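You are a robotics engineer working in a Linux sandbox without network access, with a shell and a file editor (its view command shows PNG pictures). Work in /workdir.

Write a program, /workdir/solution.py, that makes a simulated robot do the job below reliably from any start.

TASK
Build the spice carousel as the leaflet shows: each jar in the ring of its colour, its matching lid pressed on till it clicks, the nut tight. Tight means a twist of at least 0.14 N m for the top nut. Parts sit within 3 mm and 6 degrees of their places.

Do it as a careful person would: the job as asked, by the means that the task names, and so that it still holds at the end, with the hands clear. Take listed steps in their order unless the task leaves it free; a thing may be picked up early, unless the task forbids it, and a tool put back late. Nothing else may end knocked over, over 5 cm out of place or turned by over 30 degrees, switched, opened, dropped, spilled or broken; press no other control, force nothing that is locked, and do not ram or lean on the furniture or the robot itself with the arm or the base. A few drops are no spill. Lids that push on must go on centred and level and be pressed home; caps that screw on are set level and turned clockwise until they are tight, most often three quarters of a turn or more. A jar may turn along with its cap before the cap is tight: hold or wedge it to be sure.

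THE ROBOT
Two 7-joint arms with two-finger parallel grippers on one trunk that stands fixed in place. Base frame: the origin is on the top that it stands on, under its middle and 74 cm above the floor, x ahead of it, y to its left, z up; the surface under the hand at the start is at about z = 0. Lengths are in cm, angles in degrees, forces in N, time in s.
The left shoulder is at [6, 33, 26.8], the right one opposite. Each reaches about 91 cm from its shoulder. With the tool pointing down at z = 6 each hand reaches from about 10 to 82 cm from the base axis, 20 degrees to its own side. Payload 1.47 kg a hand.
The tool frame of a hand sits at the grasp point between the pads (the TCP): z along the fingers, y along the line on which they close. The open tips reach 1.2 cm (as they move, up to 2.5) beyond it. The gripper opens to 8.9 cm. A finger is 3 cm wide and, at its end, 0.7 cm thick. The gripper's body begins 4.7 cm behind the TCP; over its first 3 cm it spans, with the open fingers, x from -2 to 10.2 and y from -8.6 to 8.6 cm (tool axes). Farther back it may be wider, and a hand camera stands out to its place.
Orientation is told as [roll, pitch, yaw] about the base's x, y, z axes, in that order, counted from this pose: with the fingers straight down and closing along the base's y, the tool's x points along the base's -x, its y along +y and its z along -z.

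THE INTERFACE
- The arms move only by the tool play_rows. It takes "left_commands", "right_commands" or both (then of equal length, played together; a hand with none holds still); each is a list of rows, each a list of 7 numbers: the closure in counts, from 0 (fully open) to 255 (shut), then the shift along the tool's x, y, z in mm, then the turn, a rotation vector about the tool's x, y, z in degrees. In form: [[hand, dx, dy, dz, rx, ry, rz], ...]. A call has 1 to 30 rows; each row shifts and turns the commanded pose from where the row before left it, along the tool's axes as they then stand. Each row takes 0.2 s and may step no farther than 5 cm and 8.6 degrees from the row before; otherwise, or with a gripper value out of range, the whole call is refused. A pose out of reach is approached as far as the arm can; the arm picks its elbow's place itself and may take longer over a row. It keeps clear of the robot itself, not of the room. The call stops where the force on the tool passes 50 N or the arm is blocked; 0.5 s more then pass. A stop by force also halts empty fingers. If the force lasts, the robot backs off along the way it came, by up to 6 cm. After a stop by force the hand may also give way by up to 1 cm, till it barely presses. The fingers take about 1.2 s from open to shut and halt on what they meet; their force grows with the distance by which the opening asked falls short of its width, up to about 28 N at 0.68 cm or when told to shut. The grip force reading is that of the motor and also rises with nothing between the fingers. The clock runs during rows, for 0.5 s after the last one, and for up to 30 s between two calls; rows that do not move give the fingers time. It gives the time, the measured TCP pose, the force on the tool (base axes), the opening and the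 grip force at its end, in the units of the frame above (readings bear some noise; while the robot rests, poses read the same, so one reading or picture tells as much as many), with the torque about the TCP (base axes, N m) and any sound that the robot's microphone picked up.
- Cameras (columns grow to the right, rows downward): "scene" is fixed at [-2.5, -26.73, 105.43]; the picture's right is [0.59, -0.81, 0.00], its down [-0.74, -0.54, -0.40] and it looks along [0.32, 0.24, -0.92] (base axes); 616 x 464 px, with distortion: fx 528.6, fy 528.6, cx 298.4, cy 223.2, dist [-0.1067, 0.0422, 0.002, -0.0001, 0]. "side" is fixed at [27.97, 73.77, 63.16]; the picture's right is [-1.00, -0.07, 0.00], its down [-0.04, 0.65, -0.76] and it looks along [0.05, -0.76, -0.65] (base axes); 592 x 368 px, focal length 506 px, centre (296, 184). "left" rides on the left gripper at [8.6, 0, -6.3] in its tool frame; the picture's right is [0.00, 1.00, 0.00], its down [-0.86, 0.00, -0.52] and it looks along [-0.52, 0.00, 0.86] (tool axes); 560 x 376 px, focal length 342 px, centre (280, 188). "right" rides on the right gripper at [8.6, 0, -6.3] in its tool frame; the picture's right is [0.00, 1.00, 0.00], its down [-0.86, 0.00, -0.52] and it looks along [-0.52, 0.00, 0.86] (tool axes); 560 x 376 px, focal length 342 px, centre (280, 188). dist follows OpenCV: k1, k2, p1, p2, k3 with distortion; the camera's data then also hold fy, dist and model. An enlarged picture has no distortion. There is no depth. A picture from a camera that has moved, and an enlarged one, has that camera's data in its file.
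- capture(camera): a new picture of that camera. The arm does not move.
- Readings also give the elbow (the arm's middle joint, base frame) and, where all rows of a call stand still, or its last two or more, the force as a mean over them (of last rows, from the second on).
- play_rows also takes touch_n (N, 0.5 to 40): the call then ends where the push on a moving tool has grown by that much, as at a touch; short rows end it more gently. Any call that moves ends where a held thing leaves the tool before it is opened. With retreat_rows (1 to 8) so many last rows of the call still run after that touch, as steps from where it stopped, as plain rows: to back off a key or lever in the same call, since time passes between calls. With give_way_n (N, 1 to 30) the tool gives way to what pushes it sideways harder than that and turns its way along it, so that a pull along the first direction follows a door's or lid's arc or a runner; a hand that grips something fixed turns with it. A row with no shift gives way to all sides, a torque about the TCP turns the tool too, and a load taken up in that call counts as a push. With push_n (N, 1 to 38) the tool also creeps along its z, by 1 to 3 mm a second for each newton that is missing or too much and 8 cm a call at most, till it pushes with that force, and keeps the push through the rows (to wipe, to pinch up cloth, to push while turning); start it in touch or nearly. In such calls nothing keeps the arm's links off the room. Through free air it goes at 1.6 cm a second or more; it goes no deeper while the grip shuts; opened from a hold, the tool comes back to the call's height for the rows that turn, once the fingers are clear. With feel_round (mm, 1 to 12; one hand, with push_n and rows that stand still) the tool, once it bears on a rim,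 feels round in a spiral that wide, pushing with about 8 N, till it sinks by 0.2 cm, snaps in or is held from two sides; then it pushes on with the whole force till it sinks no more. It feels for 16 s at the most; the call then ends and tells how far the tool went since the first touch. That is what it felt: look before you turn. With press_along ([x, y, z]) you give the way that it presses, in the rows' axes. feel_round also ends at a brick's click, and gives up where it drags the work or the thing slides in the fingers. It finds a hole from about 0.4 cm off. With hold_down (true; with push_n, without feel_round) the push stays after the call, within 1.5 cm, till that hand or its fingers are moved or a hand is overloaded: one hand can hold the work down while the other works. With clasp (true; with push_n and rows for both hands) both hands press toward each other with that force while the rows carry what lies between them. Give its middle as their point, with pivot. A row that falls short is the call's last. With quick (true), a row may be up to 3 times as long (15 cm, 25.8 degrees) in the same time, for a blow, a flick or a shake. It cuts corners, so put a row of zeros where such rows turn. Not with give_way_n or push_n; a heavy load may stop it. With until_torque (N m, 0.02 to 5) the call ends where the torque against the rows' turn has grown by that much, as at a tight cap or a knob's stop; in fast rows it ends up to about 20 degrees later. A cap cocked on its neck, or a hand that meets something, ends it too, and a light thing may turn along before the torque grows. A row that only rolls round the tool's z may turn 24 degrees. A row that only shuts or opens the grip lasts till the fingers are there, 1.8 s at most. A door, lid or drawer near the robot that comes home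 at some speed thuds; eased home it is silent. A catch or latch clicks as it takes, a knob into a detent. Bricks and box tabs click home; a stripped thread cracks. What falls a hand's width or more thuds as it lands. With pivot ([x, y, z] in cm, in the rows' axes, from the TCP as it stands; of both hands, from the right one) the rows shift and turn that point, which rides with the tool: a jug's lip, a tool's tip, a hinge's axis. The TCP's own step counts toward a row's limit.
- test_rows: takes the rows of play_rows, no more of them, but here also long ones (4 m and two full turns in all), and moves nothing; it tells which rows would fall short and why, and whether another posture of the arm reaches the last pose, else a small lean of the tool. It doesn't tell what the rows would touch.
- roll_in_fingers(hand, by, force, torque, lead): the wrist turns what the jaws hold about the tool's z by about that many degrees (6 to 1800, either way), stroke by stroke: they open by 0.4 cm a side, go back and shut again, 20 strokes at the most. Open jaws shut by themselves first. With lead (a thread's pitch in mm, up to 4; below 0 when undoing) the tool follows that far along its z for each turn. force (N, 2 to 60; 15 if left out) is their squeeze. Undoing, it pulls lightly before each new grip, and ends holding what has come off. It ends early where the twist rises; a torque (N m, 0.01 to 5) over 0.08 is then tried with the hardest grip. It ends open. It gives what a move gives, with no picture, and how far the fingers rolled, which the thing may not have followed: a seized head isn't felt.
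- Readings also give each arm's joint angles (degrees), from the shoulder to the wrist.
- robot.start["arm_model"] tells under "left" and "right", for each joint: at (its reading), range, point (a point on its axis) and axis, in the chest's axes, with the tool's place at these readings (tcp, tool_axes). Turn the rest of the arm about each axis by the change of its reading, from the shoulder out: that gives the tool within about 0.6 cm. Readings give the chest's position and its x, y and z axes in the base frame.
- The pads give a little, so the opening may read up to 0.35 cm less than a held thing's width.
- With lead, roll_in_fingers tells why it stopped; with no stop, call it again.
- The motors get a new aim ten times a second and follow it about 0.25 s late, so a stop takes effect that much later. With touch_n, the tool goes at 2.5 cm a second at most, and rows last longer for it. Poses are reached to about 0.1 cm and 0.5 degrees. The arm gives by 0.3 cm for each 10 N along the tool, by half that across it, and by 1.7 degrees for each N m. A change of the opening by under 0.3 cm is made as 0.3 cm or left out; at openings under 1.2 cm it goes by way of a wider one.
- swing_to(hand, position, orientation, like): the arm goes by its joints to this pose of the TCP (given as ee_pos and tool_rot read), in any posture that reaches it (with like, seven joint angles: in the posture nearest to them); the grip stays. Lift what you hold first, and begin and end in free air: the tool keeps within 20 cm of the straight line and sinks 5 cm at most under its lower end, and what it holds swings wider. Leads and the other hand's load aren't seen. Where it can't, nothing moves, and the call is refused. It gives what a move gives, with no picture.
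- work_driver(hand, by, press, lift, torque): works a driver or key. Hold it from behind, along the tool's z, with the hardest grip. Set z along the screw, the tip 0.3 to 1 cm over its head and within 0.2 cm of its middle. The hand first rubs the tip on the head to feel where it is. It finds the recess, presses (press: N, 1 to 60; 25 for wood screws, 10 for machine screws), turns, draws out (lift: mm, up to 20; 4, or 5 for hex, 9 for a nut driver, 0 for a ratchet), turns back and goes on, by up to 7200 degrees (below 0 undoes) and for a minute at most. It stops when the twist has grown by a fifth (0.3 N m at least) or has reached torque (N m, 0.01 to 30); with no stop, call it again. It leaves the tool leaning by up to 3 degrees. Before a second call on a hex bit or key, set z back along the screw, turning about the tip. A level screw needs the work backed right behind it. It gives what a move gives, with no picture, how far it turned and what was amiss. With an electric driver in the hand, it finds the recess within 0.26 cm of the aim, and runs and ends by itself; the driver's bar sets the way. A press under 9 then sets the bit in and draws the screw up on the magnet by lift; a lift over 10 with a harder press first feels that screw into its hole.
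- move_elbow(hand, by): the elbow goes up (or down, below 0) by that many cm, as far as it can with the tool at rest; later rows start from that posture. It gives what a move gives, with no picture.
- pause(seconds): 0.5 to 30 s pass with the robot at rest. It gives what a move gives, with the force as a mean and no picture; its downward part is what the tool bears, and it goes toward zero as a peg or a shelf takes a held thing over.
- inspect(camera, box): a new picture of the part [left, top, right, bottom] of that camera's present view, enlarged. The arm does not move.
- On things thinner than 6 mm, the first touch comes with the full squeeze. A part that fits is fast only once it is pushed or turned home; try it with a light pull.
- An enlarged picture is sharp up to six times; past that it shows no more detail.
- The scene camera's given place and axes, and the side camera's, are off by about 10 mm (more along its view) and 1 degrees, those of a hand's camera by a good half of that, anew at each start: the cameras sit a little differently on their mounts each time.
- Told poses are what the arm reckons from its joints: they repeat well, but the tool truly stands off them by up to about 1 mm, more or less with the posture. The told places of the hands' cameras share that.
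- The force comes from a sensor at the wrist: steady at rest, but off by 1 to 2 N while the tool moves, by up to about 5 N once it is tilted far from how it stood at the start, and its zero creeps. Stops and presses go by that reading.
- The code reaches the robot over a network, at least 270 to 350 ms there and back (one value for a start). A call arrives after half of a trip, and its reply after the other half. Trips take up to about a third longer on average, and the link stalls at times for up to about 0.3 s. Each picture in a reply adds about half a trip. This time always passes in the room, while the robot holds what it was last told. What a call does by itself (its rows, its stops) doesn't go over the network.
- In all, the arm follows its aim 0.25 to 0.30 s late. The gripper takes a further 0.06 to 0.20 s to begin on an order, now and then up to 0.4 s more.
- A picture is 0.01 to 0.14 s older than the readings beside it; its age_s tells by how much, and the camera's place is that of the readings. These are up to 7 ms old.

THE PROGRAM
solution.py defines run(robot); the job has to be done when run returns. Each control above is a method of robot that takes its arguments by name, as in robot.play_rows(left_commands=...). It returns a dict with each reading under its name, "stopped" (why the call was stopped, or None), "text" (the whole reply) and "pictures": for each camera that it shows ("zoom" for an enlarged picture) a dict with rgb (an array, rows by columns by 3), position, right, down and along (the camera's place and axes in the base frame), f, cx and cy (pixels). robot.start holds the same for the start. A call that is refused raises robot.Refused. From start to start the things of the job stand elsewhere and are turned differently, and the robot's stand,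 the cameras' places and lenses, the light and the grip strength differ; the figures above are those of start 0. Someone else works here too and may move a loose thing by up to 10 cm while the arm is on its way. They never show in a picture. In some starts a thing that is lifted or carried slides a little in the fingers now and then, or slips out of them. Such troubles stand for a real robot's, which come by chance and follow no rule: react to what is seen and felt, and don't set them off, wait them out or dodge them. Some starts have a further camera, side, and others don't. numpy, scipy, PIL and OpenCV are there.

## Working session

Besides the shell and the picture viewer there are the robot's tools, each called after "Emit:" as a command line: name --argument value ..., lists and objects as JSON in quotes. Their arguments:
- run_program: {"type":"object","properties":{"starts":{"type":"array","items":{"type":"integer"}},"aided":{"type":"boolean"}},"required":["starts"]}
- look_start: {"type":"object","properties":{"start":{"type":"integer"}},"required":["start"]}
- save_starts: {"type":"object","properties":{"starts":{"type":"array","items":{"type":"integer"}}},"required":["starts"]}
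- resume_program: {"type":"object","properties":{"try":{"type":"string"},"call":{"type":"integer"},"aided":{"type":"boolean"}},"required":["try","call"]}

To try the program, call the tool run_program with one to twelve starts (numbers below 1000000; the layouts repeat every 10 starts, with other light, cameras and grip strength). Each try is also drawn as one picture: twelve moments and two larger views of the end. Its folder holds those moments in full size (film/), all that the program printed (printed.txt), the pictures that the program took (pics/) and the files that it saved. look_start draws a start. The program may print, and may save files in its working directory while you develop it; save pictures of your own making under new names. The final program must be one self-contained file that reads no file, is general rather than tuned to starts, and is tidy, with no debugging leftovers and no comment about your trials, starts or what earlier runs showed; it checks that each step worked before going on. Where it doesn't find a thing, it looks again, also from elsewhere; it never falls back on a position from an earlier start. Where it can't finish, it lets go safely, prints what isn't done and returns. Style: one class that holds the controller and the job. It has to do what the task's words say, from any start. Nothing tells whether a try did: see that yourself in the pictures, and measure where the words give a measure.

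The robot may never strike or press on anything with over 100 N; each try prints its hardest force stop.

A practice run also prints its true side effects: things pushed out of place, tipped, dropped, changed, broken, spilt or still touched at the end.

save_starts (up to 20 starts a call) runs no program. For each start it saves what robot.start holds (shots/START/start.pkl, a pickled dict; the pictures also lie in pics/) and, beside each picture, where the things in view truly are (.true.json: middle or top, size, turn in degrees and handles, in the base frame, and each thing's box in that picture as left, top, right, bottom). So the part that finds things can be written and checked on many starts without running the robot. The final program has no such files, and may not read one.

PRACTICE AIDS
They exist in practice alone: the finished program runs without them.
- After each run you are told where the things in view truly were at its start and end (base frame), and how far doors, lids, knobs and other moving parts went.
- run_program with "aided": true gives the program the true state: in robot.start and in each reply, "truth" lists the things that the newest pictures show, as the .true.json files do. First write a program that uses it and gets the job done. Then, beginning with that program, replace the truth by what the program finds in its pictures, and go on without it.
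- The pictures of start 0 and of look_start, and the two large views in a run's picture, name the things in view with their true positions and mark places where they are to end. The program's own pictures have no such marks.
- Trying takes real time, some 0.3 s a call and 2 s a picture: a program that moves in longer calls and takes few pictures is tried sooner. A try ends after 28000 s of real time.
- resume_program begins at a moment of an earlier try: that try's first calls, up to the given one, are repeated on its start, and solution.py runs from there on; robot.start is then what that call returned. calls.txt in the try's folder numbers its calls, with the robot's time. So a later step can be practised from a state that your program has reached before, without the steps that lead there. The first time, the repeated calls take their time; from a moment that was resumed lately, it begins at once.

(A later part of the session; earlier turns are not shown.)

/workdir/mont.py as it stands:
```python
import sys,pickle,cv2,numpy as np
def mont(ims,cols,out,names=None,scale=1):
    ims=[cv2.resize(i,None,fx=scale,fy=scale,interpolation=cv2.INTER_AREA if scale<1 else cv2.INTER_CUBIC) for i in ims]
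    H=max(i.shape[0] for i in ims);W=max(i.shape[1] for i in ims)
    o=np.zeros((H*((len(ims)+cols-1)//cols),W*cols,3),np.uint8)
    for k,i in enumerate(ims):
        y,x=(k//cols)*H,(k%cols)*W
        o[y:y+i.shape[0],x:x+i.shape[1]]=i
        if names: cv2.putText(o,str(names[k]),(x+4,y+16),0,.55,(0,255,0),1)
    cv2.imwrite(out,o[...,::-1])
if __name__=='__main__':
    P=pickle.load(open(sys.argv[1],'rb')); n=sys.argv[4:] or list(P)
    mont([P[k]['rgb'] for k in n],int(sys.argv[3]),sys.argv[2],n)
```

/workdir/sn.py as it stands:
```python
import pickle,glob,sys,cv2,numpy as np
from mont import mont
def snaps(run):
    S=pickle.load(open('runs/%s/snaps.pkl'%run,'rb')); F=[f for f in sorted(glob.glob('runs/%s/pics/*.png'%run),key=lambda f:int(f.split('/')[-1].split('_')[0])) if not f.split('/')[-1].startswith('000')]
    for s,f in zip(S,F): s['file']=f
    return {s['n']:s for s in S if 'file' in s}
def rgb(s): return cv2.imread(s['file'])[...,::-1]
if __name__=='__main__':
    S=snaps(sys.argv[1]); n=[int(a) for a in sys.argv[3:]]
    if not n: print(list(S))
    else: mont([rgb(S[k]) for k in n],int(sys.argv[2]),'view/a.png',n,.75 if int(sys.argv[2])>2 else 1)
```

```bash
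cd /workdir; cat src/p3_vision.py
```

```text
    # ------------------------------------------------------------------ pictures

    def look(self):
        """Takes a picture with the working hand's camera."""
        picture = self.robot.capture(camera=self.hand)['pictures'][self.hand]
        u, _, vt = np.linalg.svd(np.array([picture['right'], picture['down'], picture['along']]).T)
        rgb = cv2.GaussianBlur(picture['rgb'].astype(np.float32) / 255, (0, 0), .7)
        view = Record(hand=self.hand, pose=self.pose(), opening=self.reading('opening'),
                      lab=cv2.cvtColor(rgb, cv2.COLOR_RGB2Lab), centre=np.array([picture['cx'], picture['cy']]) - .5,
                      told=(np.array(picture['position'], float), u @ vt, picture['f']))
        self.remount(view)
        return view

    def remount(self, view):
        """Corrects a view's camera by the calibration, and marks what the fingers leave clear."""
        place, axes, f = view.told
        mount = self.mount[view.hand]
        view.eye, view.axes, view.f = place + axes @ mount[:3], axes @ turn(mount[3:6]), f * (1 + mount[6])
        view.clear = np.zeros(view.lab.shape[:2], np.float32)
        view.clear[3:-3, 3:-3] = 1
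        half, tip, slack = view.opening / 2, tip_depth(view.opening), .1 if mount.any() else .6
        for side in (-1, 1):
            section = (half - slack, tip + slack), (half + 1.1 + slack, tip + slack), (half - slack, tip - 4), (half + 2.5, tip - 4.5)
            corners = np.array([(x, side * y, z) for x in (-1.5 - slack, 1.5 + slack) for y, z in section])
            self.blank(view, view.pose[:3] + corners @ axes_of(view.pose).T)

    @staticmethod
    def blank(view, points):
        cv2.fillConvexPoly(view.clear, cv2.convexHull(project(view, points).round().astype(np.int32)), 0)

    def cylinders(self, but=()):
        """The solids of all things that stand somewhere."""
        return [(*t.pos[:2], radius, t.pos[2] + bottom, t.pos[2] + top) for t in self.things.values()
                if t.state in ('loose', 'fitted') and t.name not in but for radius, bottom, top in SHAPES[t.kind].solids]

    def visible(self, view, points, but=()):
        return (sample(view.clear, project(view, points)) > .9) & ~hidden(points, view.eye, self.cylinders(but))

    @staticmethod
    def flatten(view, height, middle, reach):
        """The picture as a map of a level plane: its corner, colours, edge directions and valid part."""
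        rows, columns = view.clear.shape
        seen = np.array([cast(view, np.array(c), height)[:2] for c in product((0, columns), (0, rows))])
        low = np.maximum(seen.min(0), np.subtract(middle[:2], reach))
        high = np.maximum(np.minimum(seen.max(0), np.add(middle[:2], reach)), low + 1)
        xs, ys = np.arange(low[0], high[0], GRID), np.arange(low[1], high[1], GRID)
        pixels = project(view, np.stack(np.broadcast_arrays(xs[None], ys[:, None], height), -1)).astype(np.float32)
        blur = GRID / 2 * view.f / np.linalg.norm(view.eye - [*middle[:2], height])
        lab = cv2.remap(cv2.GaussianBlur(view.lab, (0, 0), blur) if blur > .7 else view.lab, pixels, None, cv2.INTER_LINEAR)
        valid = cv2.erode(cv2.remap(view.clear, pixels, None, cv2.INTER_NEAREST), np.ones((3, 3)))
        dx, dy = (cv2.Sobel(lab, -1, a, 1 - a, scale=1 / 8) for a in (1, 0))
        xx, yy, xy = (cv2.transform(a * b, np.ones((1, 3))) for a, b in ((dx, dx), (dy, dy), (dx, dy)))
        return Record(low=low, lab=lab, valid=valid, edges=((xx - yy) + 2j * xy) / (xx + yy + 1) * valid)

    @staticmethod
    def around(image, radius, order=0, width=.08):
        """At each place of a map, the mean over a circle round it, weighted by a harmonic of the bearing."""
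        t = np.arange(-int(radius / GRID) - 4, int(radius / GRID) + 5) * GRID
        z = t[None] + 1j * t[:, None]
        kernel = np.exp(-.5 * ((abs(z) - radius) / width) ** 2)
        kernel = kernel / kernel.sum() * np.exp(-1j * order * np.angle(z))
        pairs = [(image.real, kernel.real)] + ([(-image.imag, kernel.imag)] if np.iscomplexobj(image) else [])
        return sum(cv2.filter2D(a.astype(np.float32), -1, b, borderType=cv2.BORDER_CONSTANT) for a, b in pairs)

    def detect(self, view, kind, middle=(27., -5.), reach=(29., 60.), floor=FLOOR):
        """Places where the view shows the top of a thing of this kind, the likeliest first."""
        radius, top = SHAPES[kind].face
        plan = self.flatten(view, floor + top, middle, np.add(reach, radius + RING_PITCH * (kind == 'turntable')))
        score = self.around(plan.edges, radius, 2, .15 if kind in ('turntable', 'foot', 'nut') else .08)
        score /= np.maximum(self.around(plan.valid, radius), .75)
        if kind == 'turntable':
            rings = np.maximum(score - .3, 0)
            pattern = self.around(rings + 0j, RING_PITCH, 8, .15) + 1j * self.around(-1j * rings, RING_PITCH, 8, .15)
            score = np.tanh(abs(pattern) * 12)
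        elif kind in ('washer', 'sleeve'):
            score = np.sqrt(score.clip(0) * self.around(plan.edges, .58, 2).clip(0))
        peaks = (score == maximum_filter(score, 21)) & (score > .35) & (plan.valid > 0)
        bearings, found = np.arange(0, 360, 10), []
        spokes = unit(bearings)[:, :2] / GRID
        for i, j in np.argwhere(peaks[1:-1, 1:-1]) + 1:
            cell = np.array([k + (a - c) / (2 * (a - 2 * b + c) - 1e-9)
                             for k, (a, b, c) in ((j, score[i, j - 1:j + 2]), (i, score[i - 1:i + 2, j]))])
            face = np.median(sample(plan.lab, cell + .76 * radius * spokes), axis=0)
            core = sample(plan.lab, cell + .3 * spokes)[:, 0].mean()
            busy = sample(abs(plan.edges), cell + np.array([.25, .4, .55])[:, None, None] * radius * spokes).mean()
            grey, pierced = ramp(saturation(face), .45, .3), ramp(face[0] - core, 3, 12)
            likeness = {'foot': grey * ramp(face[0], 65, 50), 'nut': grey * ramp(face[0], 50, 35), 'turntable': 1.,
                        'washer': grey * pierced, 'sleeve': (1 - grey) * pierced, 'lid': ramp(busy, .65, .3),
                        'jar': grey * ramp(face[0], 30, 45) * (.6 + .4 * ramp(busy, .15, .35))}[kind]
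            holes = -sample(plan.lab, cell + HOLE_PITCH * spokes)[:, 0] @ np.exp(6j * np.radians(bearings))
            pos = np.r_[plan.low + GRID * cell, floor]
            if score[i, j] * likeness > .35 and (abs(pos[:2] - middle[:2]) < reach).all():
                found.append(Record(kind=kind, view=view, pos=pos, pixel=project(view, pos + top * UP),
                                    score=score[i, j] * likeness,
                                    yaw=-np.angle(pattern[i, j], deg=True) / 8 if kind == 'turntable' else np.angle(holes, deg=True) / 6))
        return sorted(found, key=lambda f: -f.score)

    # ------------------------------------------------------------------ fitting shapes to pictures

    def pieces(self, thing, holes):
        """The round shapes that a thing is made of or carries, with their places on it."""
        pieces = [(thing.kind, np.zeros(3))]
        if thing.kind == 'jar' and holes:
            pieces += [('hole', place) for place in np.vstack([np.zeros(3), HOLE_PITCH * unit(np.arange(0, 360, 60))])]
        if thing.kind == 'turntable':
            pieces += [('ring', RING_PITCH * unit(45 * k)) for k in range(8)]
        return pieces + [(rider.kind, self.seat(rider)) for rider in self.riders(thing)]

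    def outline(self, thing, view, holes):
        """Points on the edges of a thing that the view should show, their directions and outward normals."""
        eye, parts, solids = (view.eye - thing.pos) @ thing.rot, [], []
        for kind, place in self.pieces(thing, holes):
            for radius, height, side in SHAPES[kind].rims:
                out = unit(np.linspace(0, 360, int(np.clip(16 * radius, 8, 80)), endpoint=False))
                points = place + radius * out + height * UP
                facing = ((eye - points) * out).sum(1) / np.linalg.norm(eye - points, axis=1)
                parts.append(np.hstack([points, np.cross(UP, out), out])[side * facing >= .05 * abs(side)])
            for radius, bottom, top in SHAPES[kind].solids:
                solids.append((*place[:2], radius, place[2] + bottom, place[2] + top))
                if top - bottom > 1.2 and apart(eye, place) > 1.5 * radius:
                    spread = np.degrees(np.arccos(radius / apart(eye, place)))
                    for out in unit(bearing(place, eye) + np.array([-spread, spread])):
                        heights = np.arange(bottom + .3, top - .2, .35)
                        parts.append([np.r_[place + radius * out + h * UP, UP, out] for h in heights])
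        parts = np.vstack(parts)
        parts = parts[~hidden(parts[:, :3], eye, solids)]
        parts = parts[self.visible(view, thing.pos + parts[:, :3] @ thing.rot.T, [thing.name] + [r.name for r in self.riders(thing)])]
        return parts[:, :3], parts[:, 3:6], parts[:, 6:]

    def trace(self, thing, view, window):
        """Finds a thing's edges within a window (cm) of where they are expected."""
        points, along, out = self.outline(thing, view, holes=window < .2)
        world = thing.pos + (points + thing.swell * out) @ thing.rot.T
        pixels = project(view, world)
        tangent = project(view, world + .01 * along @ thing.rot.T) - pixels
        tangent /= np.linalg.norm(tangent, axis=1, keepdims=True) + 1e-9
        normal = tangent[:, ::-1] * [1, -1]
        scale = view.f / np.linalg.norm(view.eye - (world.mean(0) if len(world) else thing.pos))
        width = max(2., round(window * scale))
        steps = np.arange(-width - 1, width + 1.1, .5)
        lines = pixels[:, None] + steps[:, None] * normal[:, None]
        profile = sum(sample(view.lab, lines + k * tangent[:, None]) for k in (-1, 0, 1)) / 3
        slope, steps = np.linalg.norm(profile[:, 2:] - profile[:, :-2], axis=2), steps[2:-2]
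        peak = (slope[:, 1:-1] >= slope[:, 2:]) & (slope[:, 1:-1] >= slope[:, :-2])
        best = np.argmax(peak * np.sqrt(slope[:, 1:-1]) * np.exp(-(steps / width) ** 2), axis=1)
        a, b, c = (slope[np.arange(len(best)), best + k] for k in range(3))
        offset = steps[best] + (.25 * (a - c) / np.minimum(a - 2 * b + c, -1e-6)).clip(-.5, .5)
        weight = ramp(b, .7, 3.) * (b >= np.maximum(a, c))
        return Record(thing=thing, view=view, points=points, out=out, normal=normal, weight=weight, soft=width / 3,
                      pixels=pixels + offset[:, None] * normal,
                      match=(ramp(b, .7, 1.5) * (weight > 0) * (abs(offset) < max(.8, .06 * scale))).sum() / max(len(b), 15))

    def adjust(self, things, marks, slack, calibrate):
        """One robust Gauss-Newton step of the things' poses, and maybe the camera mounts, toward the marks.

        slack says how far each thing may stray from its prior: shift, turn and a swelling of its radii.
        """
        first = {id(t): 14 + 7 * k for k, t in enumerate(things)}
        strayed = np.concatenate([self.mount[hand] * calibrate for hand in SIDE] + [t.strayed for t in things])
        mount_slack = np.array([1., 1., 1.5, 1., 1., 1., .002]) if calibrate else np.full(7, 1e-6)
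        prior = np.concatenate([mount_slack] * 2 + [slack(t) for t in things]) ** -2.
        blocks = []
        for m in marks:
            thing, view = m.thing, m.view
            arm = (m.points + thing.swell * m.out) @ thing.rot.T
            q = (thing.pos + arm - view.eye) @ view.axes
            lateral = (m.normal * q[:, :2]).sum(1) / q[:, 2]
            by_q = view.f / q[:, 2:] * np.c_[m.normal, -lateral]
            by_world = by_q @ view.axes.T
            jacobian = np.c_[-by_q, np.radians(np.cross(by_q, q)), view.f * lateral, by_world @ thing.frame,
                             np.radians(np.cross(arm, by_world)) @ thing.frame, (by_world * (m.out @ thing.rot.T)).sum(1)]
            columns = np.r_[np.arange(7) + 7 * (view.hand == 'right'), np.arange(7) + first[id(thing)]]
            miss = (m.normal * (project(view, thing.pos + arm) - m.pixels)).sum(1)
            blocks.append((jacobian, columns, miss, m.weight * 2 / np.sqrt(1 + m.weight.sum() / 20), m.soft))
        step = np.zeros(len(prior))
        for _ in range(5):
            hessian, gradient = np.diag(prior), prior * strayed
            for jacobian, columns, miss, weight, soft in blocks:
                weighted = jacobian.T * weight / (1 + ((miss + jacobian @ step[columns]) / soft) ** 2)
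                hessian[np.ix_(columns, columns)] += weighted @ jacobian
                gradient[columns] += weighted @ miss
            step = -np.linalg.solve(hessian, gradient)
        for thing in things:
            change = step[first[id(thing)]:][:7]
            thing.strayed = thing.strayed + change
            thing.pos, thing.rot = thing.pos + thing.frame @ change[:3], turn(thing.frame @ change[3:6]) @ thing.rot
            thing.swell += change[6]
        if calibrate:
            self.mount = {hand: self.mount[hand] + step[7 * k:7 * k + 7] for k, hand in enumerate(SIDE)}
            for view in {id(m.view): m.view for m in marks}.values():
                self.remount(view)

    def slack(self, thing):
        if thing.state == 'held':
            return np.array([.3, .05, .3, .7, .7 if thing.kind == 'nut' else 3., 2., .02])
        if thing.state == 'fitted':
            rocking = .8 if any(t.kind == 'jar' and t.state == 'fitted' for t in self.things.values()) else .05
            return np.array([.3, .3, .06, rocking, rocking, 10., .02])
        return np.array([1., 1., .02 if thing.kind == 'foot' else .25, .01, .01, 10., .03])

    def fit(self, things, windows=(.4, .3, .19, .12, .1), calibrate=False):
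        """Fits things to the views that show them; returns the share of edges matched in the last one."""
        for thing in things:
            thing.strayed, thing.swell = np.zeros(7), 0.
        for window in windows:
            marks = [self.trace(thing, view, window) for thing in things for view in thing.views]
            self.adjust(things, marks, self.slack, calibrate)
        return self.trace(things[-1], things[-1].views[-1], .15).match

    def best_fit(self, thing, shifts):
        """Fits a thing from its place and, unless that matches well, from places so far off; keeps the best."""
        pos, rot, fits = thing.pos, thing.rot, []
        for shift in [np.zeros(3), *shifts]:
            thing.pos, thing.rot = pos + shift, rot
            match = self.fit([thing])
            fits.append(Record(match=match, pos=thing.pos, rot=thing.rot))
            if match > .92:
                break
        best = max(fits, key=lambda fit: fit.match - .1 * np.linalg.norm(fit.pos - pos))
        thing.pos, thing.rot = best.pos, best.rot
        return best.match

    # ------------------------------------------------------------------ telling things and colours apart

    @staticmethod
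    def new_thing(found):
        return Record(name=None, kind=found.kind, colour=None, state='loose', pos=found.pos.copy(), rot=turn(found.yaw * UP),
                      views=[found.view], frame=np.eye(3), strayed=np.zeros(7), swell=0.)

    def tint(self, thing, points, views):
        """The median colour of points on a thing; views that show a jar's side count for more."""
        points, colours = thing.pos + points @ thing.rot.T, []
        for view in views:
            keep = self.visible(view, points, but=(thing.name,))
            if thing.kind == 'jar':
                sight = (view.eye - points) / np.linalg.norm(view.eye - points, axis=1, keepdims=True)
                facing = ((points - thing.pos)[:, :2] * sight[:, :2]).sum(1) / 2
                keep = np.repeat(np.arange(len(points)), (keep * (10 * facing).clip(0) ** 2).astype(int))
            colours.append(sample(view.lab, project(view, points[keep])))
        colours = np.vstack(colours)
        return np.median(colours, axis=0) if len(colours) else None

    def colour_gaps(self, thing, views):
        circle = unit(np.arange(0, 360, 10))
        tint = self.tint(thing, 2.07 * circle + 6.35 * UP if thing.kind == 'jar' else 1.4 * circle + 1.6 * UP, views)
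        return np.array([1.5 if tint is None else colour_gap(tint, colour) for colour in COLOURS])

    def gather(self, found, reach):
        """Groups the finds of several views into things, those seen best first."""
        groups = []
        for f in sorted(found, key=lambda f: -f.score):
            top = SHAPES[f.kind].face[1]
            f.pos = cast(f.view, f.pixel, top + (0. if f.kind == 'foot' else FLOOR)) - top * UP
            near = [g for g in groups if g.kind == f.kind and apart(g.pos, f.pos) < reach]
            if not near:
                groups.append(self.new_thing(f))
                groups[-1].finds = [f]
            elif all(v is not f.view for v in near[0].views):
                near[0].views.append(f.view)
                near[0].finds.append(f)
                near[0].pos = np.mean([other.pos for other in near[0].finds], axis=0)
        for group in groups:
            group.score = sum(f.score ** 2 for f in group.finds)
        return sorted(groups, key=lambda g: -g.score)

    def explained(self, thing):
        """Whether a find is the robot's stand, or lies where another thing is known to be."""
        taken = STANDS + [c for c in self.cylinders(but=(thing.name,)) if c[3] < thing.pos[2] + SHAPES[thing.kind].solids[-1][2]]
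        return any(apart(thing.pos, c) < c[2] + SHAPES[thing.kind].solids[0][0] - 1. for c in taken)

    def take_stock(self, found):
        """Names the things still missing among the finds of several views."""
        groups = [g for g in self.gather(found, .9) if len(g.views) > 1]
        for kind in KINDS:
            names = [f'{colour} {kind}' for colour in COLOURS] if kind in ('jar', 'lid') else [kind]
            wanted = [k for k, name in enumerate(names) if name not in self.things]
            choice = []
            for group in groups:
                if wanted and group.kind == kind and not self.explained(group) and all(apart(group.pos, g.pos) > 3.5 for g in choice):
                    choice.append(group)
            if not choice:
                continue
            gaps = np.array([self.colour_gaps(g, g.views)[wanted] if len(names) > 1 else [0.] for g in choice])
            cost = gaps.clip(0, 2) - np.array([np.log(g.score) for g in choice])[:, None]
            for i, j in zip(*linear_sum_assignment(cost)):
                if gaps[i, j] < 1.:
                    thing = choice[i]
                    thing.name, thing.colour = names[wanted[j]], list(COLOURS)[wanted[j]] if len(names) > 1 else None
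                    self.things[thing.name] = thing

    def calibrate(self, found):
        """Finds how the hand cameras truly sit, by making the views of the same things agree."""
        for reach, soft in ((2.5, 6.), (2.5, 3.), (1.2, 1.5), (.8, 1.)):
            groups = [g for g in self.gather([f for f in found if f.score > .6], reach) if len(g.views) > 2]
            marks = [Record(thing=g, view=f.view, points=np.tile(SHAPES[g.kind].face[1] * UP, (2, 1)), out=np.zeros((2, 3)),
                            normal=np.eye(2), pixels=f.pixel, weight=np.full(2, .3), soft=soft) for g in groups for f in g.finds]
            self.adjust(groups, marks, self.slack, True)
        self.take_stock(found)
        if self.things:
            self.fit(list(self.things.values()), (.4, .3, .3, .19, .12, .1), calibrate=True)

    def map_trays(self, views):
        """Maps the trays, which are grey where the table is not."""
        cells = np.stack(np.meshgrid(np.arange(400), np.arange(700)), -1) * MAP_CELL + MAP_CORNER
        coloured = grey = 0
        for view in views:
            bare = Record(**{**vars(view), 'clear': view.clear.copy()})
            for thing in self.things.values():
                for solid in SHAPES[thing.kind].solids:
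                    self.blank(bare, hull(thing.pos, thing.rot, solid, .25))
            shade = (saturation(view.lab) - .28) * bare.clear
            shades = [sample(shade, project(view, np.insert(cells, 2, height, -1))) for height in (0., TRAY_RIM)]
            coloured, grey = coloured + (np.max(shades, 0) > 0), grey + (shades[0] < 0)
        table = cv2.morphologyEx(np.uint8(coloured > 1), cv2.MORPH_OPEN, np.ones((2, 2)))
        _, labels, stats, _ = cv2.connectedComponentsWithStats(table)
        table *= stats[labels, cv2.CC_STAT_AREA] * MAP_CELL ** 2 > 60
        open_ground = np.all([apart(cells, stand) > stand[2] + .5 for stand in STANDS], 0) & (cells[..., 0] > 9) & (table == 0)
        grey, trays = cv2.morphologyEx(np.uint8(open_ground & (grey > 1)), cv2.MORPH_OPEN, np.ones((4, 4))), np.zeros_like(table)
        for contour in cv2.findContours(grey, cv2.RETR_EXTERNAL, cv2.CHAIN_APPROX_SIMPLE)[0]:
            if cv2.contourArea(cv2.convexHull(contour)) * MAP_CELL ** 2 > 250:
                cv2.fillConvexPoly(trays, cv2.boxPoints(cv2.minAreaRect(contour)).round().astype(np.int32), 1)
        trays[table > 0] = 0
        self.trays = MAP_CELL * (cv2.distanceTransform(trays, cv2.DIST_L2, 5) - cv2.distanceTransform(1 - trays, cv2.DIST_L2, 5))

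    def read_rings(self):
        """Tells which ring of the turntable has which colour."""
        table, circle = self.things['turntable'], 2.43 * unit(np.arange(0, 360, 10)) + 1.8 * UP
        tints = [self.tint(table, RING_PITCH * unit(45 * k) + circle, table.views) for k in range(8)]
        gaps = np.array([[1.5 if tint is None else colour_gap(tint, colour) for tint in tints] for colour in COLOURS])
        self.rings = dict(zip(COLOURS, 45 * linear_sum_assignment(gaps.clip(0, 3))[1]))
```

```bash
cd /workdir; cat src/p4_job.py; cat src/dev.py; cat build.py ed.py
```

```text
    # ------------------------------------------------------------------ keeping track of things

    def survey(self):
        """Looks over the table with both hands, calibrates their cameras and takes stock."""
        views = []
        for hand, looks in SURVEY.items():
            self.use(hand)
            for look in looks:
                try:
                    self.travel(viewpoint(*look))
                except RuntimeError as trouble:
                    print('Looking from short of a viewpoint:', trouble)
                views.append(self.look())
        self.calibrate([found for view in views for kind in KINDS for found in self.detect(view, kind)])
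        self.map_trays(views)
        self.leaflet = max([45.] + [t.pos[0] + SHAPES[t.kind].solids[0][0] + .5 for t in self.things.values()])
        note('survey', self)  #D

    def lose(self, thing):
        self.last_seen[thing.name] = self.things.pop(thing.name).pos

    def view_of(self, place, around):
        """A view of a place from the nearer hand, turned about so far, or None where it can't get there."""
        self.use(min(SIDE, key=lambda hand: abs(apart(place, SHOULDER[hand]) - 30) - 8 * (hand == self.hand)))
        for other in sorted(range(60, 280, 40), key=lambda a: abs(a - around)):
            pose = viewpoint(place, 37, bearing(SHOULDER[self.hand], place) + SIDE[self.hand] * other, 10)
            if apart(pose, SHOULDER[self.hand]) > 20 and self.can_reach(pose):
                self.travel(pose)
                return self.look()
        return None

    def find(self, name):
        """The thing of this name. If it isn't known, looks round where it was and then all over the table."""
        if name in self.things:
            return self.things[name]
        near, found = self.last_seen.get(name, np.array([30., 0., 0.])), []
        places = sorted((np.array([x, y, 0.]) for x in (15, 30, 44) for y in range(-45, 46, 18)), key=lambda p: apart(p, near))
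        self.set_fingers(WIDEST)
        for place, around in product([near] + places, (140, 220)):
            view = self.view_of(place, around)
            found += self.detect(view, name.split()[-1]) if view else []
            self.take_stock(found)
            if name in self.things:
                self.fit([self.things[name]])
                note('found', self, self.things[name])  #D
                return self.things[name]
        raise RuntimeError(f'the {name} is nowhere to be seen')

    def sight(self, thing):
        """Checks from close by that a loose thing is where it is thought to be, and refines its place."""
        view, known = self.look(), thing.pos
        finds = self.detect(view, thing.kind, known, (1.5, 1.5), known[2])
        thing.views = thing.views[-1:] + [view]
        match = self.best_fit(thing, [found.pos - known for found in finds])
        note('sight', self, thing, match, known, [round(float(f.score), 2) for f in finds])  #D
        if match < (.45 if finds else .65) or apart(thing.pos, known) > 1.:
            self.lose(thing)
            raise RuntimeError(f'the {thing.name} is not where it was')
        if apart(thing.pos, known) > .5:
            raise RuntimeError(f'the {thing.name} has been moved')

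    def base(self):
        """The part that the carousel's places are counted from."""
        table = self.things.get('turntable')
        return table if table and table.state == 'fitted' else self.things['foot']

    def riders(self, thing):
        if thing.state != 'fitted' or thing is not self.base():
            return []
        return [t for t in self.things.values() if t.state == 'fitted' and t is not thing]

    def seat(self, thing):
        """A part's home in the base's axes."""
        aside = RING_PITCH * unit(self.rings[thing.colour]) if thing.colour else 0.
        return aside + (SEATS[thing.kind].home - SEATS[self.base().kind].home) * UP

    def spin(self, table, view):
        """How the turntable is turned, by where the view shows the rings' colours."""
        yaws, circle, score = np.arange(0, 360, 1.5), unit(np.arange(0, 360, 15)), 0
        for colour, angle in self.rings.items():
            pixels = project(view, table.pos + RING_PITCH * unit(yaws + angle)[:, None] + np.multiply.outer([2.43, 3.], circle)[:, None] + 1.8 * UP)
            on, off = ramp(colour_gap(sample(view.lab, pixels), colour), 1.2, .6)
            score += ((on - off) * sample(view.clear, pixels).min(0)).sum(1)
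        return yaws[np.argmax(score)]

    def sight_carousel(self, view, fresh):
        """Fits the carousel to a view, and to the one before unless it may have stirred since."""
        base = self.base()
        known, home = base.pos, SEATS[base.kind].home
        base.views = ([] if fresh and base.kind != 'foot' else base.views[-3:]) + [view]
        if fresh:
            base.pos = np.r_[known[:2], home]
            base.rot = turn(self.spin(base, view) * UP) if base.kind == 'turntable' else np.eye(3)
        match = self.fit([base])
        note('carousel', self, base, match, known)  #D
        for rider in self.riders(base):
            rider.pos, rider.rot = base.pos + base.rot @ self.seat(rider), base.rot

    def sight_held(self):
        """Measures how the held thing sits in the fingers; returns the view, with that thing blanked out."""
        thing, view = self.held, self.look()
        before = thing.offset, thing.attitude  #D
        thing.views, ahead = [view], unit(view.pose[5])
        match = self.best_fit(thing, [-.35 * UP, .35 * UP, .5 * ahead, -.5 * ahead, -.7 * UP])
        thing.offset, thing.attitude = (thing.pos - view.pose[:3]) @ thing.frame, thing.frame.T @ thing.rot
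        note('held', self, thing, match, before)  #D
        for solid in SHAPES[thing.kind].solids:
            self.blank(view, hull(thing.pos, thing.rot, solid, .12))
        return view

    # ------------------------------------------------------------------ picking up and putting down

    def pick(self, thing):
        """Takes a loose thing and lifts it; returns the tilt of the tool."""
        kind, grip, rises = thing.kind, GRIPS[thing.kind], (0., .35, .7) if thing.kind == 'lid' else (0.,)
        stances = [stance for hand in SIDE for stance in self.stances(hand, kind, thing.pos, grip.tilts, (thing.name,), rises)]
        for stance in stances:
            stance.cost += 4 * (not self.suits(kind, stance.hand, stance.tilt))
        stance = self.choose(stances, kind)
        log('PICK', thing.name, self.hand, stance.tilt, round(stance.yaw), 'rise', stance.rise, 'cost %.1f' % stance.cost, thing.pos.round(2))  #D

        def grasp():
            return grasp_pose(kind, thing.pos + stance.rise * UP, stance.tilt, stance.yaw)

        self.set_fingers(grip.opening)
        thing.views, above = [], viewpoint(thing.pos, 34, stance.yaw, 0)
        self.travel(above if kind == 'washer' and stance.tilt and self.can_reach(above) else backed(grasp(), CRUISE))
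        self.sight(thing)
        self.move(backed(grasp(), CRUISE), backed(grasp(), 12.5))
        self.sight(thing)
        if not self.move(backed(grasp(), 11.5), grasp(), step=.5, touch_n=4):
            if self.pose()[2] > grasp()[2] + .45:
                self.snags.append(grasp())
                raise RuntimeError(f'the fingers met something beside the {thing.name}')
            self.shift(.3 * UP)
        self.set_fingers(0.)
        if not -.4 < self.reading('opening') - grip.width < .2:
            self.snags.append(grasp())
            self.set_fingers(grip.opening)
            raise RuntimeError(f'the fingers missed the {thing.name}')
        pose, self.last_seen[thing.name] = self.pose(), thing.pos
        self.held, thing.state, thing.frame = thing, 'held', axes_of(pose)
        thing.offset, thing.attitude = (thing.pos - pose[:3]) @ thing.frame * [1, 0, 1], thing.frame.T @ thing.rot
        if kind in ('nut', 'washer'): self.sight_held()  #D
        self.shift(1.5 * UP, step=.8)
        if apart(thing.pos, SHOULDER[self.hand]) < 18:
            self.withdraw()
        return stance.tilt

    def suits(self, kind, hand, tilt):
        """Whether a part held like this can go straight to its place."""
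        farthest = apart(self.base().pos, SHOULDER[hand]) + RING_PITCH * (kind in ('jar', 'lid'))
        return farthest < 69 and (kind == 'sleeve' or tilt == GRIPS[kind].tilts[0])

    def release(self, state):
        thing, self.held = self.held, None
        thing.state, thing.frame, thing.views = state, np.eye(3), []
        self.set_fingers(GRIPS[thing.kind].opening)
        return thing

    def free_spot(self, thing):
        """A level place with room round it that both hands can reach."""
        radius = SHAPES[thing.kind].solids[0][0]
        spots = np.array([(x, y, 0.) for x in np.arange(16, 45, 1.5) for y in np.arange(-40, 41, 1.5)])
        taken = self.cylinders((thing.name,)) + [(*self.base().pos[:2], 12.)] + [(*s[:2], 18.) for s in SHOULDER.values()]
        inside = self.inside(spots)
        room = np.min([apart(spots, c) - c[2] for c in taken + [(*snag[:2], 1.) for snag in self.snags]] + [abs(inside) + 1], axis=0) - radius
        stretch = np.max([apart(spots, shoulder) for shoulder in SHOULDER.values()], axis=0)
        best = np.argmin(6 * ramp(room, 6, 1) ** 2 + 20 * (room < 1.5) + stretch / 30)
        log('  spot', spots[best], room[best].round(1))  #D
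        return spots[best] + TRAY_FLOOR * (inside[best] > 0) * UP

    def set_down(self, spot):
        """Stands the held thing on the table."""
        thing = self.held
        tilt = min(GRIPS[thing.kind].tilts, key=lambda t: abs(t - self.pose()[4]))
        yaw = self.choose(self.stances(self.hand, thing.kind, spot, (tilt,), (), (0., .7)), thing.kind).yaw
        self.travel(self.carry_pose(spot + 10 * UP, tilt, yaw))
        self.sight_held()
        pose = self.carry_pose(spot + .8 * UP, tilt, yaw)
        if not self.move(pose, step=.5, touch_n=4) and thing.pos[2] > spot[2] + 1:
            self.snags.append(pose)
            raise RuntimeError(f'the {thing.name} met something on its way down')
        self.shift(-2 * UP, step=.15, touch_n=3)
        self.release('loose')
        thing.pos, thing.rot = np.r_[thing.pos[:2], spot[2]], turn(bearing(np.zeros(3), thing.rot[:, 0]) * UP)
        self.withdraw()

    # ------------------------------------------------------------------ the steps

    def target(self, thing, height):
        """Where a part's underside has to be at a height on its way home."""
        if thing.kind == 'lid':
            below = self.things[thing.colour + ' jar']
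            return np.r_[(below.pos + 7.5 * below.rot[:, 2])[:2], height]
        base = self.base()
        entry = self.seat(thing) + (SEATS[thing.kind].entry - SEATS[thing.kind].home) * UP
        return np.r_[(base.pos + base.rot @ entry)[:2], height]

    def aim(self, thing, fresh):
        """Looks at the held part and at its place."""
        view = self.sight_held()
        if thing.kind != 'turntable':
            self.sight_carousel(view, fresh)
        if thing.kind == 'lid' and not fresh:
            jar = self.things[thing.colour + ' jar']
            jar.views, known = self.base().views, jar.pos
            jar.rot = jar.rot @ turn(self.holes(jar) * UP)
            match = self.fit([jar])
            note('jar', self, jar, match, known)  #D

    def holes(self, jar):
        """How a jar's pattern of holes is turned."""
        bearings = np.arange(0, 360, 10)
        points = jar.pos + (HOLE_PITCH * unit(bearings) + 8.05 * UP) @ jar.rot.T
        shade = sum(sample(view.clear, pixels) * (light.mean() - light) for view in jar.views
                    for pixels in [project(view, points)] for light in [sample(view.lab, pixels)[:, 0]])
        return np.angle(shade @ np.exp(6j * np.radians(bearings)), deg=True) / 6

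    def bring(self, thing, tilt):
        """Carries the held part to just over its place."""
        kind, seat = thing.kind, SEATS[thing.kind]
        but = [t.name for t in self.things.values() if (t.colour == thing.colour if thing.colour else t.state == 'fitted')]
        planned = None
        for _ in range(3):
            place = self.target(thing, seat.rest)
            if planned is not None and apart(place, planned) < .5:
                break
            planned, yaw = place, self.choose(self.stances(self.hand, kind, place, (tilt,), but), kind).yaw
            log('BRING', thing.name, tilt, round(yaw), place.round(2))  #D
            self.travel(self.carry_pose(self.target(thing, self.cruise(kind) - GRIPS[kind].height), tilt, yaw))
            self.aim(thing, fresh=True)
        self.guarded(self.carry_pose(self.target(thing, seat.peek), tilt, yaw))
        self.aim(thing, fresh=False)
        pose = self.carry_pose(self.target(thing, seat.entry + .5), tilt, yaw)
        self.guarded(pose)
        self.move(pose)

    def guarded(self, pose):
        if not self.move(pose, step=.5, touch_n=5):
            raise RuntimeError(f'the {self.held.name} met something on its way down')

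    def lower(self, thing):
        """Lowers the held part till it rests. Where it catches, it feels for the way in."""
        seat, hanging = SEATS[thing.kind], self.reading('ft_force')[2]
        for _ in range(7):
            entering = thing.pos[2] > seat.entry - 1.5
            depth = min(thing.pos[2] - seat.rest + 1.2, 3.3 if entering else 20.)
            touched = not self.shift(-depth * UP, step=.15 if entering else .5, touch_n=4) or self.reading('ft_force')[2] > hanging + 3
            log('  lower', touched, thing.pos.round(2), (self.reading('ft_force') - hanging * UP).round(1))  #D
            if thing.pos[2] < seat.rest - .7:
                break
            if touched and thing.pos[2] < seat.rest + .33:
                return
            if touched:
                caught = thing.pos[2]
                self.play(np.zeros((3, 6)), push_n=8, feel_round=5, press_along=(-UP @ thing.frame).tolist())
                log('  feel', thing.pos.round(2))  #D
                if thing.pos[2] > caught - .2:
                    break
        raise RuntimeError(f'the {thing.name} would not go into its place')

    def tighten(self, nut):
        """Screws the nut down, from where it rests on the thread; it takes some five turns."""
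        self.held, turned, tight = None, 0., False
        while turned < 3600 and not tight:
            reply = self.call('roll_in_fingers', hand=self.hand, by=720, force=20, torque=.2, lead=1.25)
            turned += max(abs(reply['fingers rolled']), 90)
            tight = 'torque asked for' in reply['text']
        log('  nut', turned, self.pose().round(2))  #D
        nut.state, nut.frame, nut.views = 'fitted', np.eye(3), []
        self.set_fingers(GRIPS['nut'].opening)

    def press(self, lid):
        """Presses the lid on till it clicks."""
        for force in (28, 38):
            clicked = 'snap' in self.play(np.zeros((10, 6)), push_n=force)['text']
            log('  press', force, clicked, lid.pos.round(2), self.reading('ft_force'))  #D
            if clicked:
                break
        self.release('fitted')

    def install(self, thing):
        """Fetches a part and fits it, or stands it where a hand can take it better."""
        tilt = self.pick(thing)
        if not self.suits(thing.kind, self.hand, tilt):
            self.set_down(self.free_spot(thing))
            return
        self.bring(thing, tilt)
        self.lower(thing)
        if thing.kind == 'nut':
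            self.tighten(thing)
        elif thing.kind == 'lid':
            self.press(thing)
        else:
            self.release('fitted')
        self.things['foot'].state = 'fitted'
        self.move(backed(self.pose(), max(CRUISE, self.pose()[2] + 4)))
        self.sight_carousel(self.look(), fresh=True)

    def clear_way(self):
        """Moves aside what stands where the turntable is to go."""
        for thing in list(self.things.values()):
            if thing.state == 'loose' and thing.kind != 'turntable' and apart(thing.pos, self.base().pos) < 11.5 + SHAPES[thing.kind].solids[0][0]:
                self.pick(thing)
                self.set_down(self.free_spot(thing))

    def recover(self):
        """Brings the hand clear and empty after a step went wrong."""
        for _ in range(3):
            try:
                if self.held:
                    self.set_down(self.free_spot(self.held))
                self.withdraw()
                return
            except RuntimeError as trouble:
                print(f'Not clear yet, as {trouble}.')
                log('TROUBLE2', trouble)  #D
        raise RuntimeError('the hand could not get clear')

    def fit_part(self, name):
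        for _ in range(7):
            thing = self.find(name)
            try:
                if name == 'turntable':
                    self.clear_way()
                self.install(thing)
            except RuntimeError as trouble:
                print(f'Trying again, as {trouble}.')
                log('TROUBLE', trouble)  #D
                self.recover()
            if thing.state == 'fitted':
                return
        raise RuntimeError(f'the {name} could not be fitted')

    def run(self):
        todo = ['washer', 'turntable', 'sleeve', 'nut'] + [f'{colour} {kind}' for kind in ('jar', 'lid') for colour in COLOURS]
        try:
            self.survey()
            self.find('foot')
            self.find('turntable')
            self.read_rings()
            while todo:
                self.fit_part(todo[0])
                todo.pop(0)
            self.park()
        except RuntimeError as trouble:
            print(f'Giving up, as {trouble}. Not done: {", ".join(todo)}.')


def run(robot):
    Carousel(robot).run()


# ---- development only
import pickle, copy, time, traceback
np.set_printoptions(suppress=True, linewidth=200, precision=2)
TN={'carousel foot':'foot','thrust washer':'washer','spice turntable':'turntable','bamboo sleeve':'sleeve','top nut':'nut'}
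for a,b in zip('cayenne mace turmeric thyme poppy sumac nigella sesame'.split(),COLOURS): TN[a+' jar']=b+' jar'; TN[b+' jar lid']=b+' lid'
DEV=Record(t=0,n=0,truth={},snaps=[],job=None,where={},handled=set())
def log(*a):
    with open('log.txt','a') as f: print('%4d %6.1f'%(DEV.n,DEV.t),*a,file=f)
def bare(t):
    return Record(**{k:copy.copy(v) for k,v in vars(t).items() if k not in('views','finds')},views=[])
def err(t):
    T=DEV.truth.get(t.name)
    if T is None: return ''
    h=SHAPES[t.kind].solids[-1][2] if t.kind!='nut' else 3.5
    return 'err %s tilt %s'%((t.pos+t.rot[:,2]*h/2-T['centre']).round(2).tolist(),T['tilt'])
def lean(R): return np.degrees(R[:2,2]).round(1).tolist()
def note(tag,job,t=None,match=0,before=None,extra=''):
    if tag=='survey':
        log('survey',len(job.things),job.mount['left'].round(3),job.mount['right'].round(3),'leaflet %.1f'%job.leaflet)
        for t in job.things.values(): log('   ',t.name,t.pos.round(2),len(t.views),err(t))
    elif tag=='held':
        log('  held',t.name,'m %.2f'%match,'off',t.offset.round(2),'d',(t.offset-before[0]).round(2),'lean',lean(t.rot),'op',job.reading('opening'),err(t))
    else:
        log(' ',tag,t.name,'m %.2f'%match,t.pos.round(2),'d',(t.pos-before).round(2) if before is not None else '','lean',lean(t.rot),'yaw %.1f'%bearing([0,0],t.rot[:,0]),err(t),extra)
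def watch(j):
    for n,T in DEV.truth.items():
        old=DEV.where.get(n); DEV.where[n]=T; t=j.things.get(n)
        if old and (t is None or t.state=='loose') and n not in DEV.handled and (np.linalg.norm(np.subtract(T['centre'],old['centre']))>.35 or abs(T['tilt']-old['tilt'])>8): log('WATCH',n,old['centre'],'->',T['centre'],'tilt',T['tilt'])
        DEV.handled.discard(n)
    if j.held: DEV.handled.add(j.held.name)
class Spy:
    def __init__(s,robot): s.r=robot; s.start=robot.start; s.Refused=robot.Refused
    def __getattr__(s,name):
        def f(**kw):
            r=getattr(s.r,name)(**kw); DEV.n+=1; j=DEV.job; h=j.hand
            if name=='test_rows':
                if 'fall short' in r['text']: log('    test:',r['text'][:200].replace('\n',' '))
                return r
            DEV.t=r.get('time_s',DEV.t)
            if name=='capture':
                T=r.get('truth') or []; DEV.truth={TN.get(t['name'],t['name']):t for t in (T['things'] if isinstance(T,dict) else T)}
                DEV.snaps.append(dict(n=DEV.n,hand=kw['camera'],state={k:v for k,v in j.state.items() if k not in('pictures','text','truth')},truth=DEV.truth,
                    pic={k:v for k,v in r['pictures'][kw['camera']].items() if k!='rgb'},things={k:bare(t) for k,t in j.things.items()},mount=dict(j.mount),rings=j.rings))
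                watch(j)
                if len(DEV.snaps)%10==0: pickle.dump(DEV.snaps,open('snaps.pkl','wb'))
            else:
                extra=[l[:230] for l in r['text'].split('\n') if not l.startswith(('left_','right_','chest','time_s','stops so far')) and 'joints allow' not in l]
                with open('moves.txt','a') as o: print('%4d %6.1f'%(DEV.n,DEV.t),name,h,len(kw.get(h+'_commands',[])),{k:v for k,v in kw.items() if 'commands' not in k},r[h+'_ee_pos'],r[h+'_tool_rot'],'F',r[h+'_ft_force'],'T',r[h+'_ft_torque'],'op',r[h+'_opening'],r[h+'_gripper_force'],'J',[round(x) for x in r[h+'_joint angles']],extra,file=o)
                extra=[l for l in extra if 'as much as was asked' not in l]
                if extra: log('    >>',extra)
            return r
        return f
def run(robot):
    DEV.job=Carousel(Spy(robot)); t0=time.time()
    try: DEV.job.run()
    except Exception: print(traceback.format_exc()[-900:])
    pickle.dump(DEV.snaps,open('snaps.pkl','wb')); log('END real %.0f'%(time.time()-t0))
import sys,re
src=''.join(open('/workdir/src/%s.py'%p).read() for p in('p1_head','p2_motion','p3_vision','p4_job'))
if __name__=='__main__':
    if 'final' in sys.argv: src=''.join(l for l in src.splitlines(True) if not l.rstrip().endswith('#D'))
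    else: src+=open('/workdir/src/dev.py').read()+''.join(open(f).read() for f in sys.argv[1:])
    compile(src,'solution.py','exec'); open('/workdir/solution.py','w').write(src); print(len(src.splitlines()),'lines')
def sub(path, pairs):
    s=open(path).read()
    for a,b in pairs:
        assert s.count(a)==1,(path,a,s.count(a))
        s=s.replace(a,b)
    open(path,'w').write(s)
def cut(path,a,b,new):
    s=open(path).read(); i=s.index(a); k=s.index(b,i) if b else len(s); open(path,'w').write(s[:i]+new+s[k:])
H,M,V,P=['src/%s.py'%n for n in('p1_head','p2_motion','p3_vision','p4_job')]
```

View /workdir/start0/pics/000_scene.png

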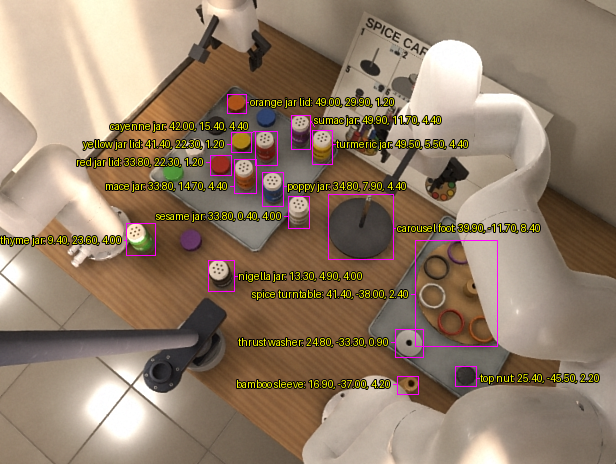

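```bash
cd /workdir; ls runs | tail -15; ls runs/017_start20 | head; cat off.py; cat lg.sh; cat st.py; nproc; free -g
```

```text
014_start2
015_start2
016_start0
016_start13
016_start2
017_start20
017_start21
017_start22
017_start23
017_start24
017_start25
017_start26
017_start27
017_start28
017_start29
calls.txt
film
film.png
log.txt
moves.txt
pics
printed.txt
snaps.pkl
solution.py
# offline replay helpers
import pickle,time,build,copy
from sn import snaps,rgb
from mont import mont
exec(build.src); exec(open('src/dev.py').read().split('class Spy')[0])
def log(*a): print(*a)
def job_at(s,things=None,mount=None):
    j=Carousel(Record(start=s['state'])); j.hand=s['hand']; j.things=copy.deepcopy(s['things'] if things is None else things); j.mount=dict(mount or s['mount']); j.rings=s['rings']; DEV.truth=s['truth']
    return j
def view_at(j,s):
    j.hand=s['hand']; j.state=s['state']; j.robot=Record(capture=lambda camera:{'pictures':{camera:dict(s['pic'],rgb=rgb(s))}}); DEV.truth=s['truth']
    return j.look()
def surveyed(run):
    S=snaps(run); L=list(S.values()); j=job_at(L[14]); j.overviews=[view_at(j,s) for s in L[:14]]; return j,S
def show(v): return (cv2.cvtColor(v.lab,cv2.COLOR_Lab2RGB)*255).clip(0,255).astype(np.uint8)
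def overlay(j,v,things,zoom=2,box=None):
    im=cv2.resize(show(v),None,fx=zoom,fy=zoom,interpolation=cv2.INTER_CUBIC)
    for t in things:
        for u in project(v,t.pos+j.outline(t,v,True)[0]@t.rot.T): cv2.circle(im,tuple(np.round((u+.5)*zoom-.5).astype(int)),1,(0,255,255),-1)
    return im if box is None else im[box[1]*zoom:box[3]*zoom,box[0]*zoom:box[2]*zoom]
#!/bin/bash
# compact log viewer: lg.sh run [grep pattern]
grep -E '^ *[0-9]+ +[0-9.]+ ' runs/$1/log.txt | grep -E "${2:-.}" | sed -e 's/np.float32//g; s/  */ /g; s/, /,/g; s/ tilt 0//; s/-0\.0\b/0/g; s/\b0\././g; s/\[ /[/g; s/ \]/]/g' | cut -c1-${3:-150}
import re,sys,glob,numpy as np
np.set_printoptions(precision=2,suppress=True,linewidth=200)
def vec(s): return np.array([float(x) for x in re.findall(r'-?\d+\.?\d*',s)])
for f in sorted(glob.glob('runs/%s_start*/log.txt'%sys.argv[1])):
    L=[l for l in open(f) if re.match(r' *\d+ +[\d.]+ ',l)]; out=[]; base=0
    pr=[]; lows={}; kind=None; z0=0
    for l in L:
        w=l.split()
        if w[2]=='BRING': kind=w[4] if w[4] in('jar','lid') else w[3]
        if w[2]=='lower': z0=vec(l[l.index('['):l.index(']')])[2]; lows.setdefault(kind,[]).append(z0)
        if w[2]=='feel': lows[kind].append('F')
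        if w[2]=='press':
            p=vec(l[l.index('['):]); pr.append('%s%s:%.1f/%d'%('' if w[3]=='28' else '+','' if w[4]=='True' else 'NO',z0-p[2],p[5]))
    print(f[9:-8],' '.join(pr))
    print('    ',' | '.join(k[:3]+' '+' '.join(x if x=='F' else '%.2f'%x for x in v[:14]) for k,v in lows.items()))
2
               total        used        free      shared  buff/cache   available
Mem:               3           0           3           0           0           3
Swap:              0           0           0
```

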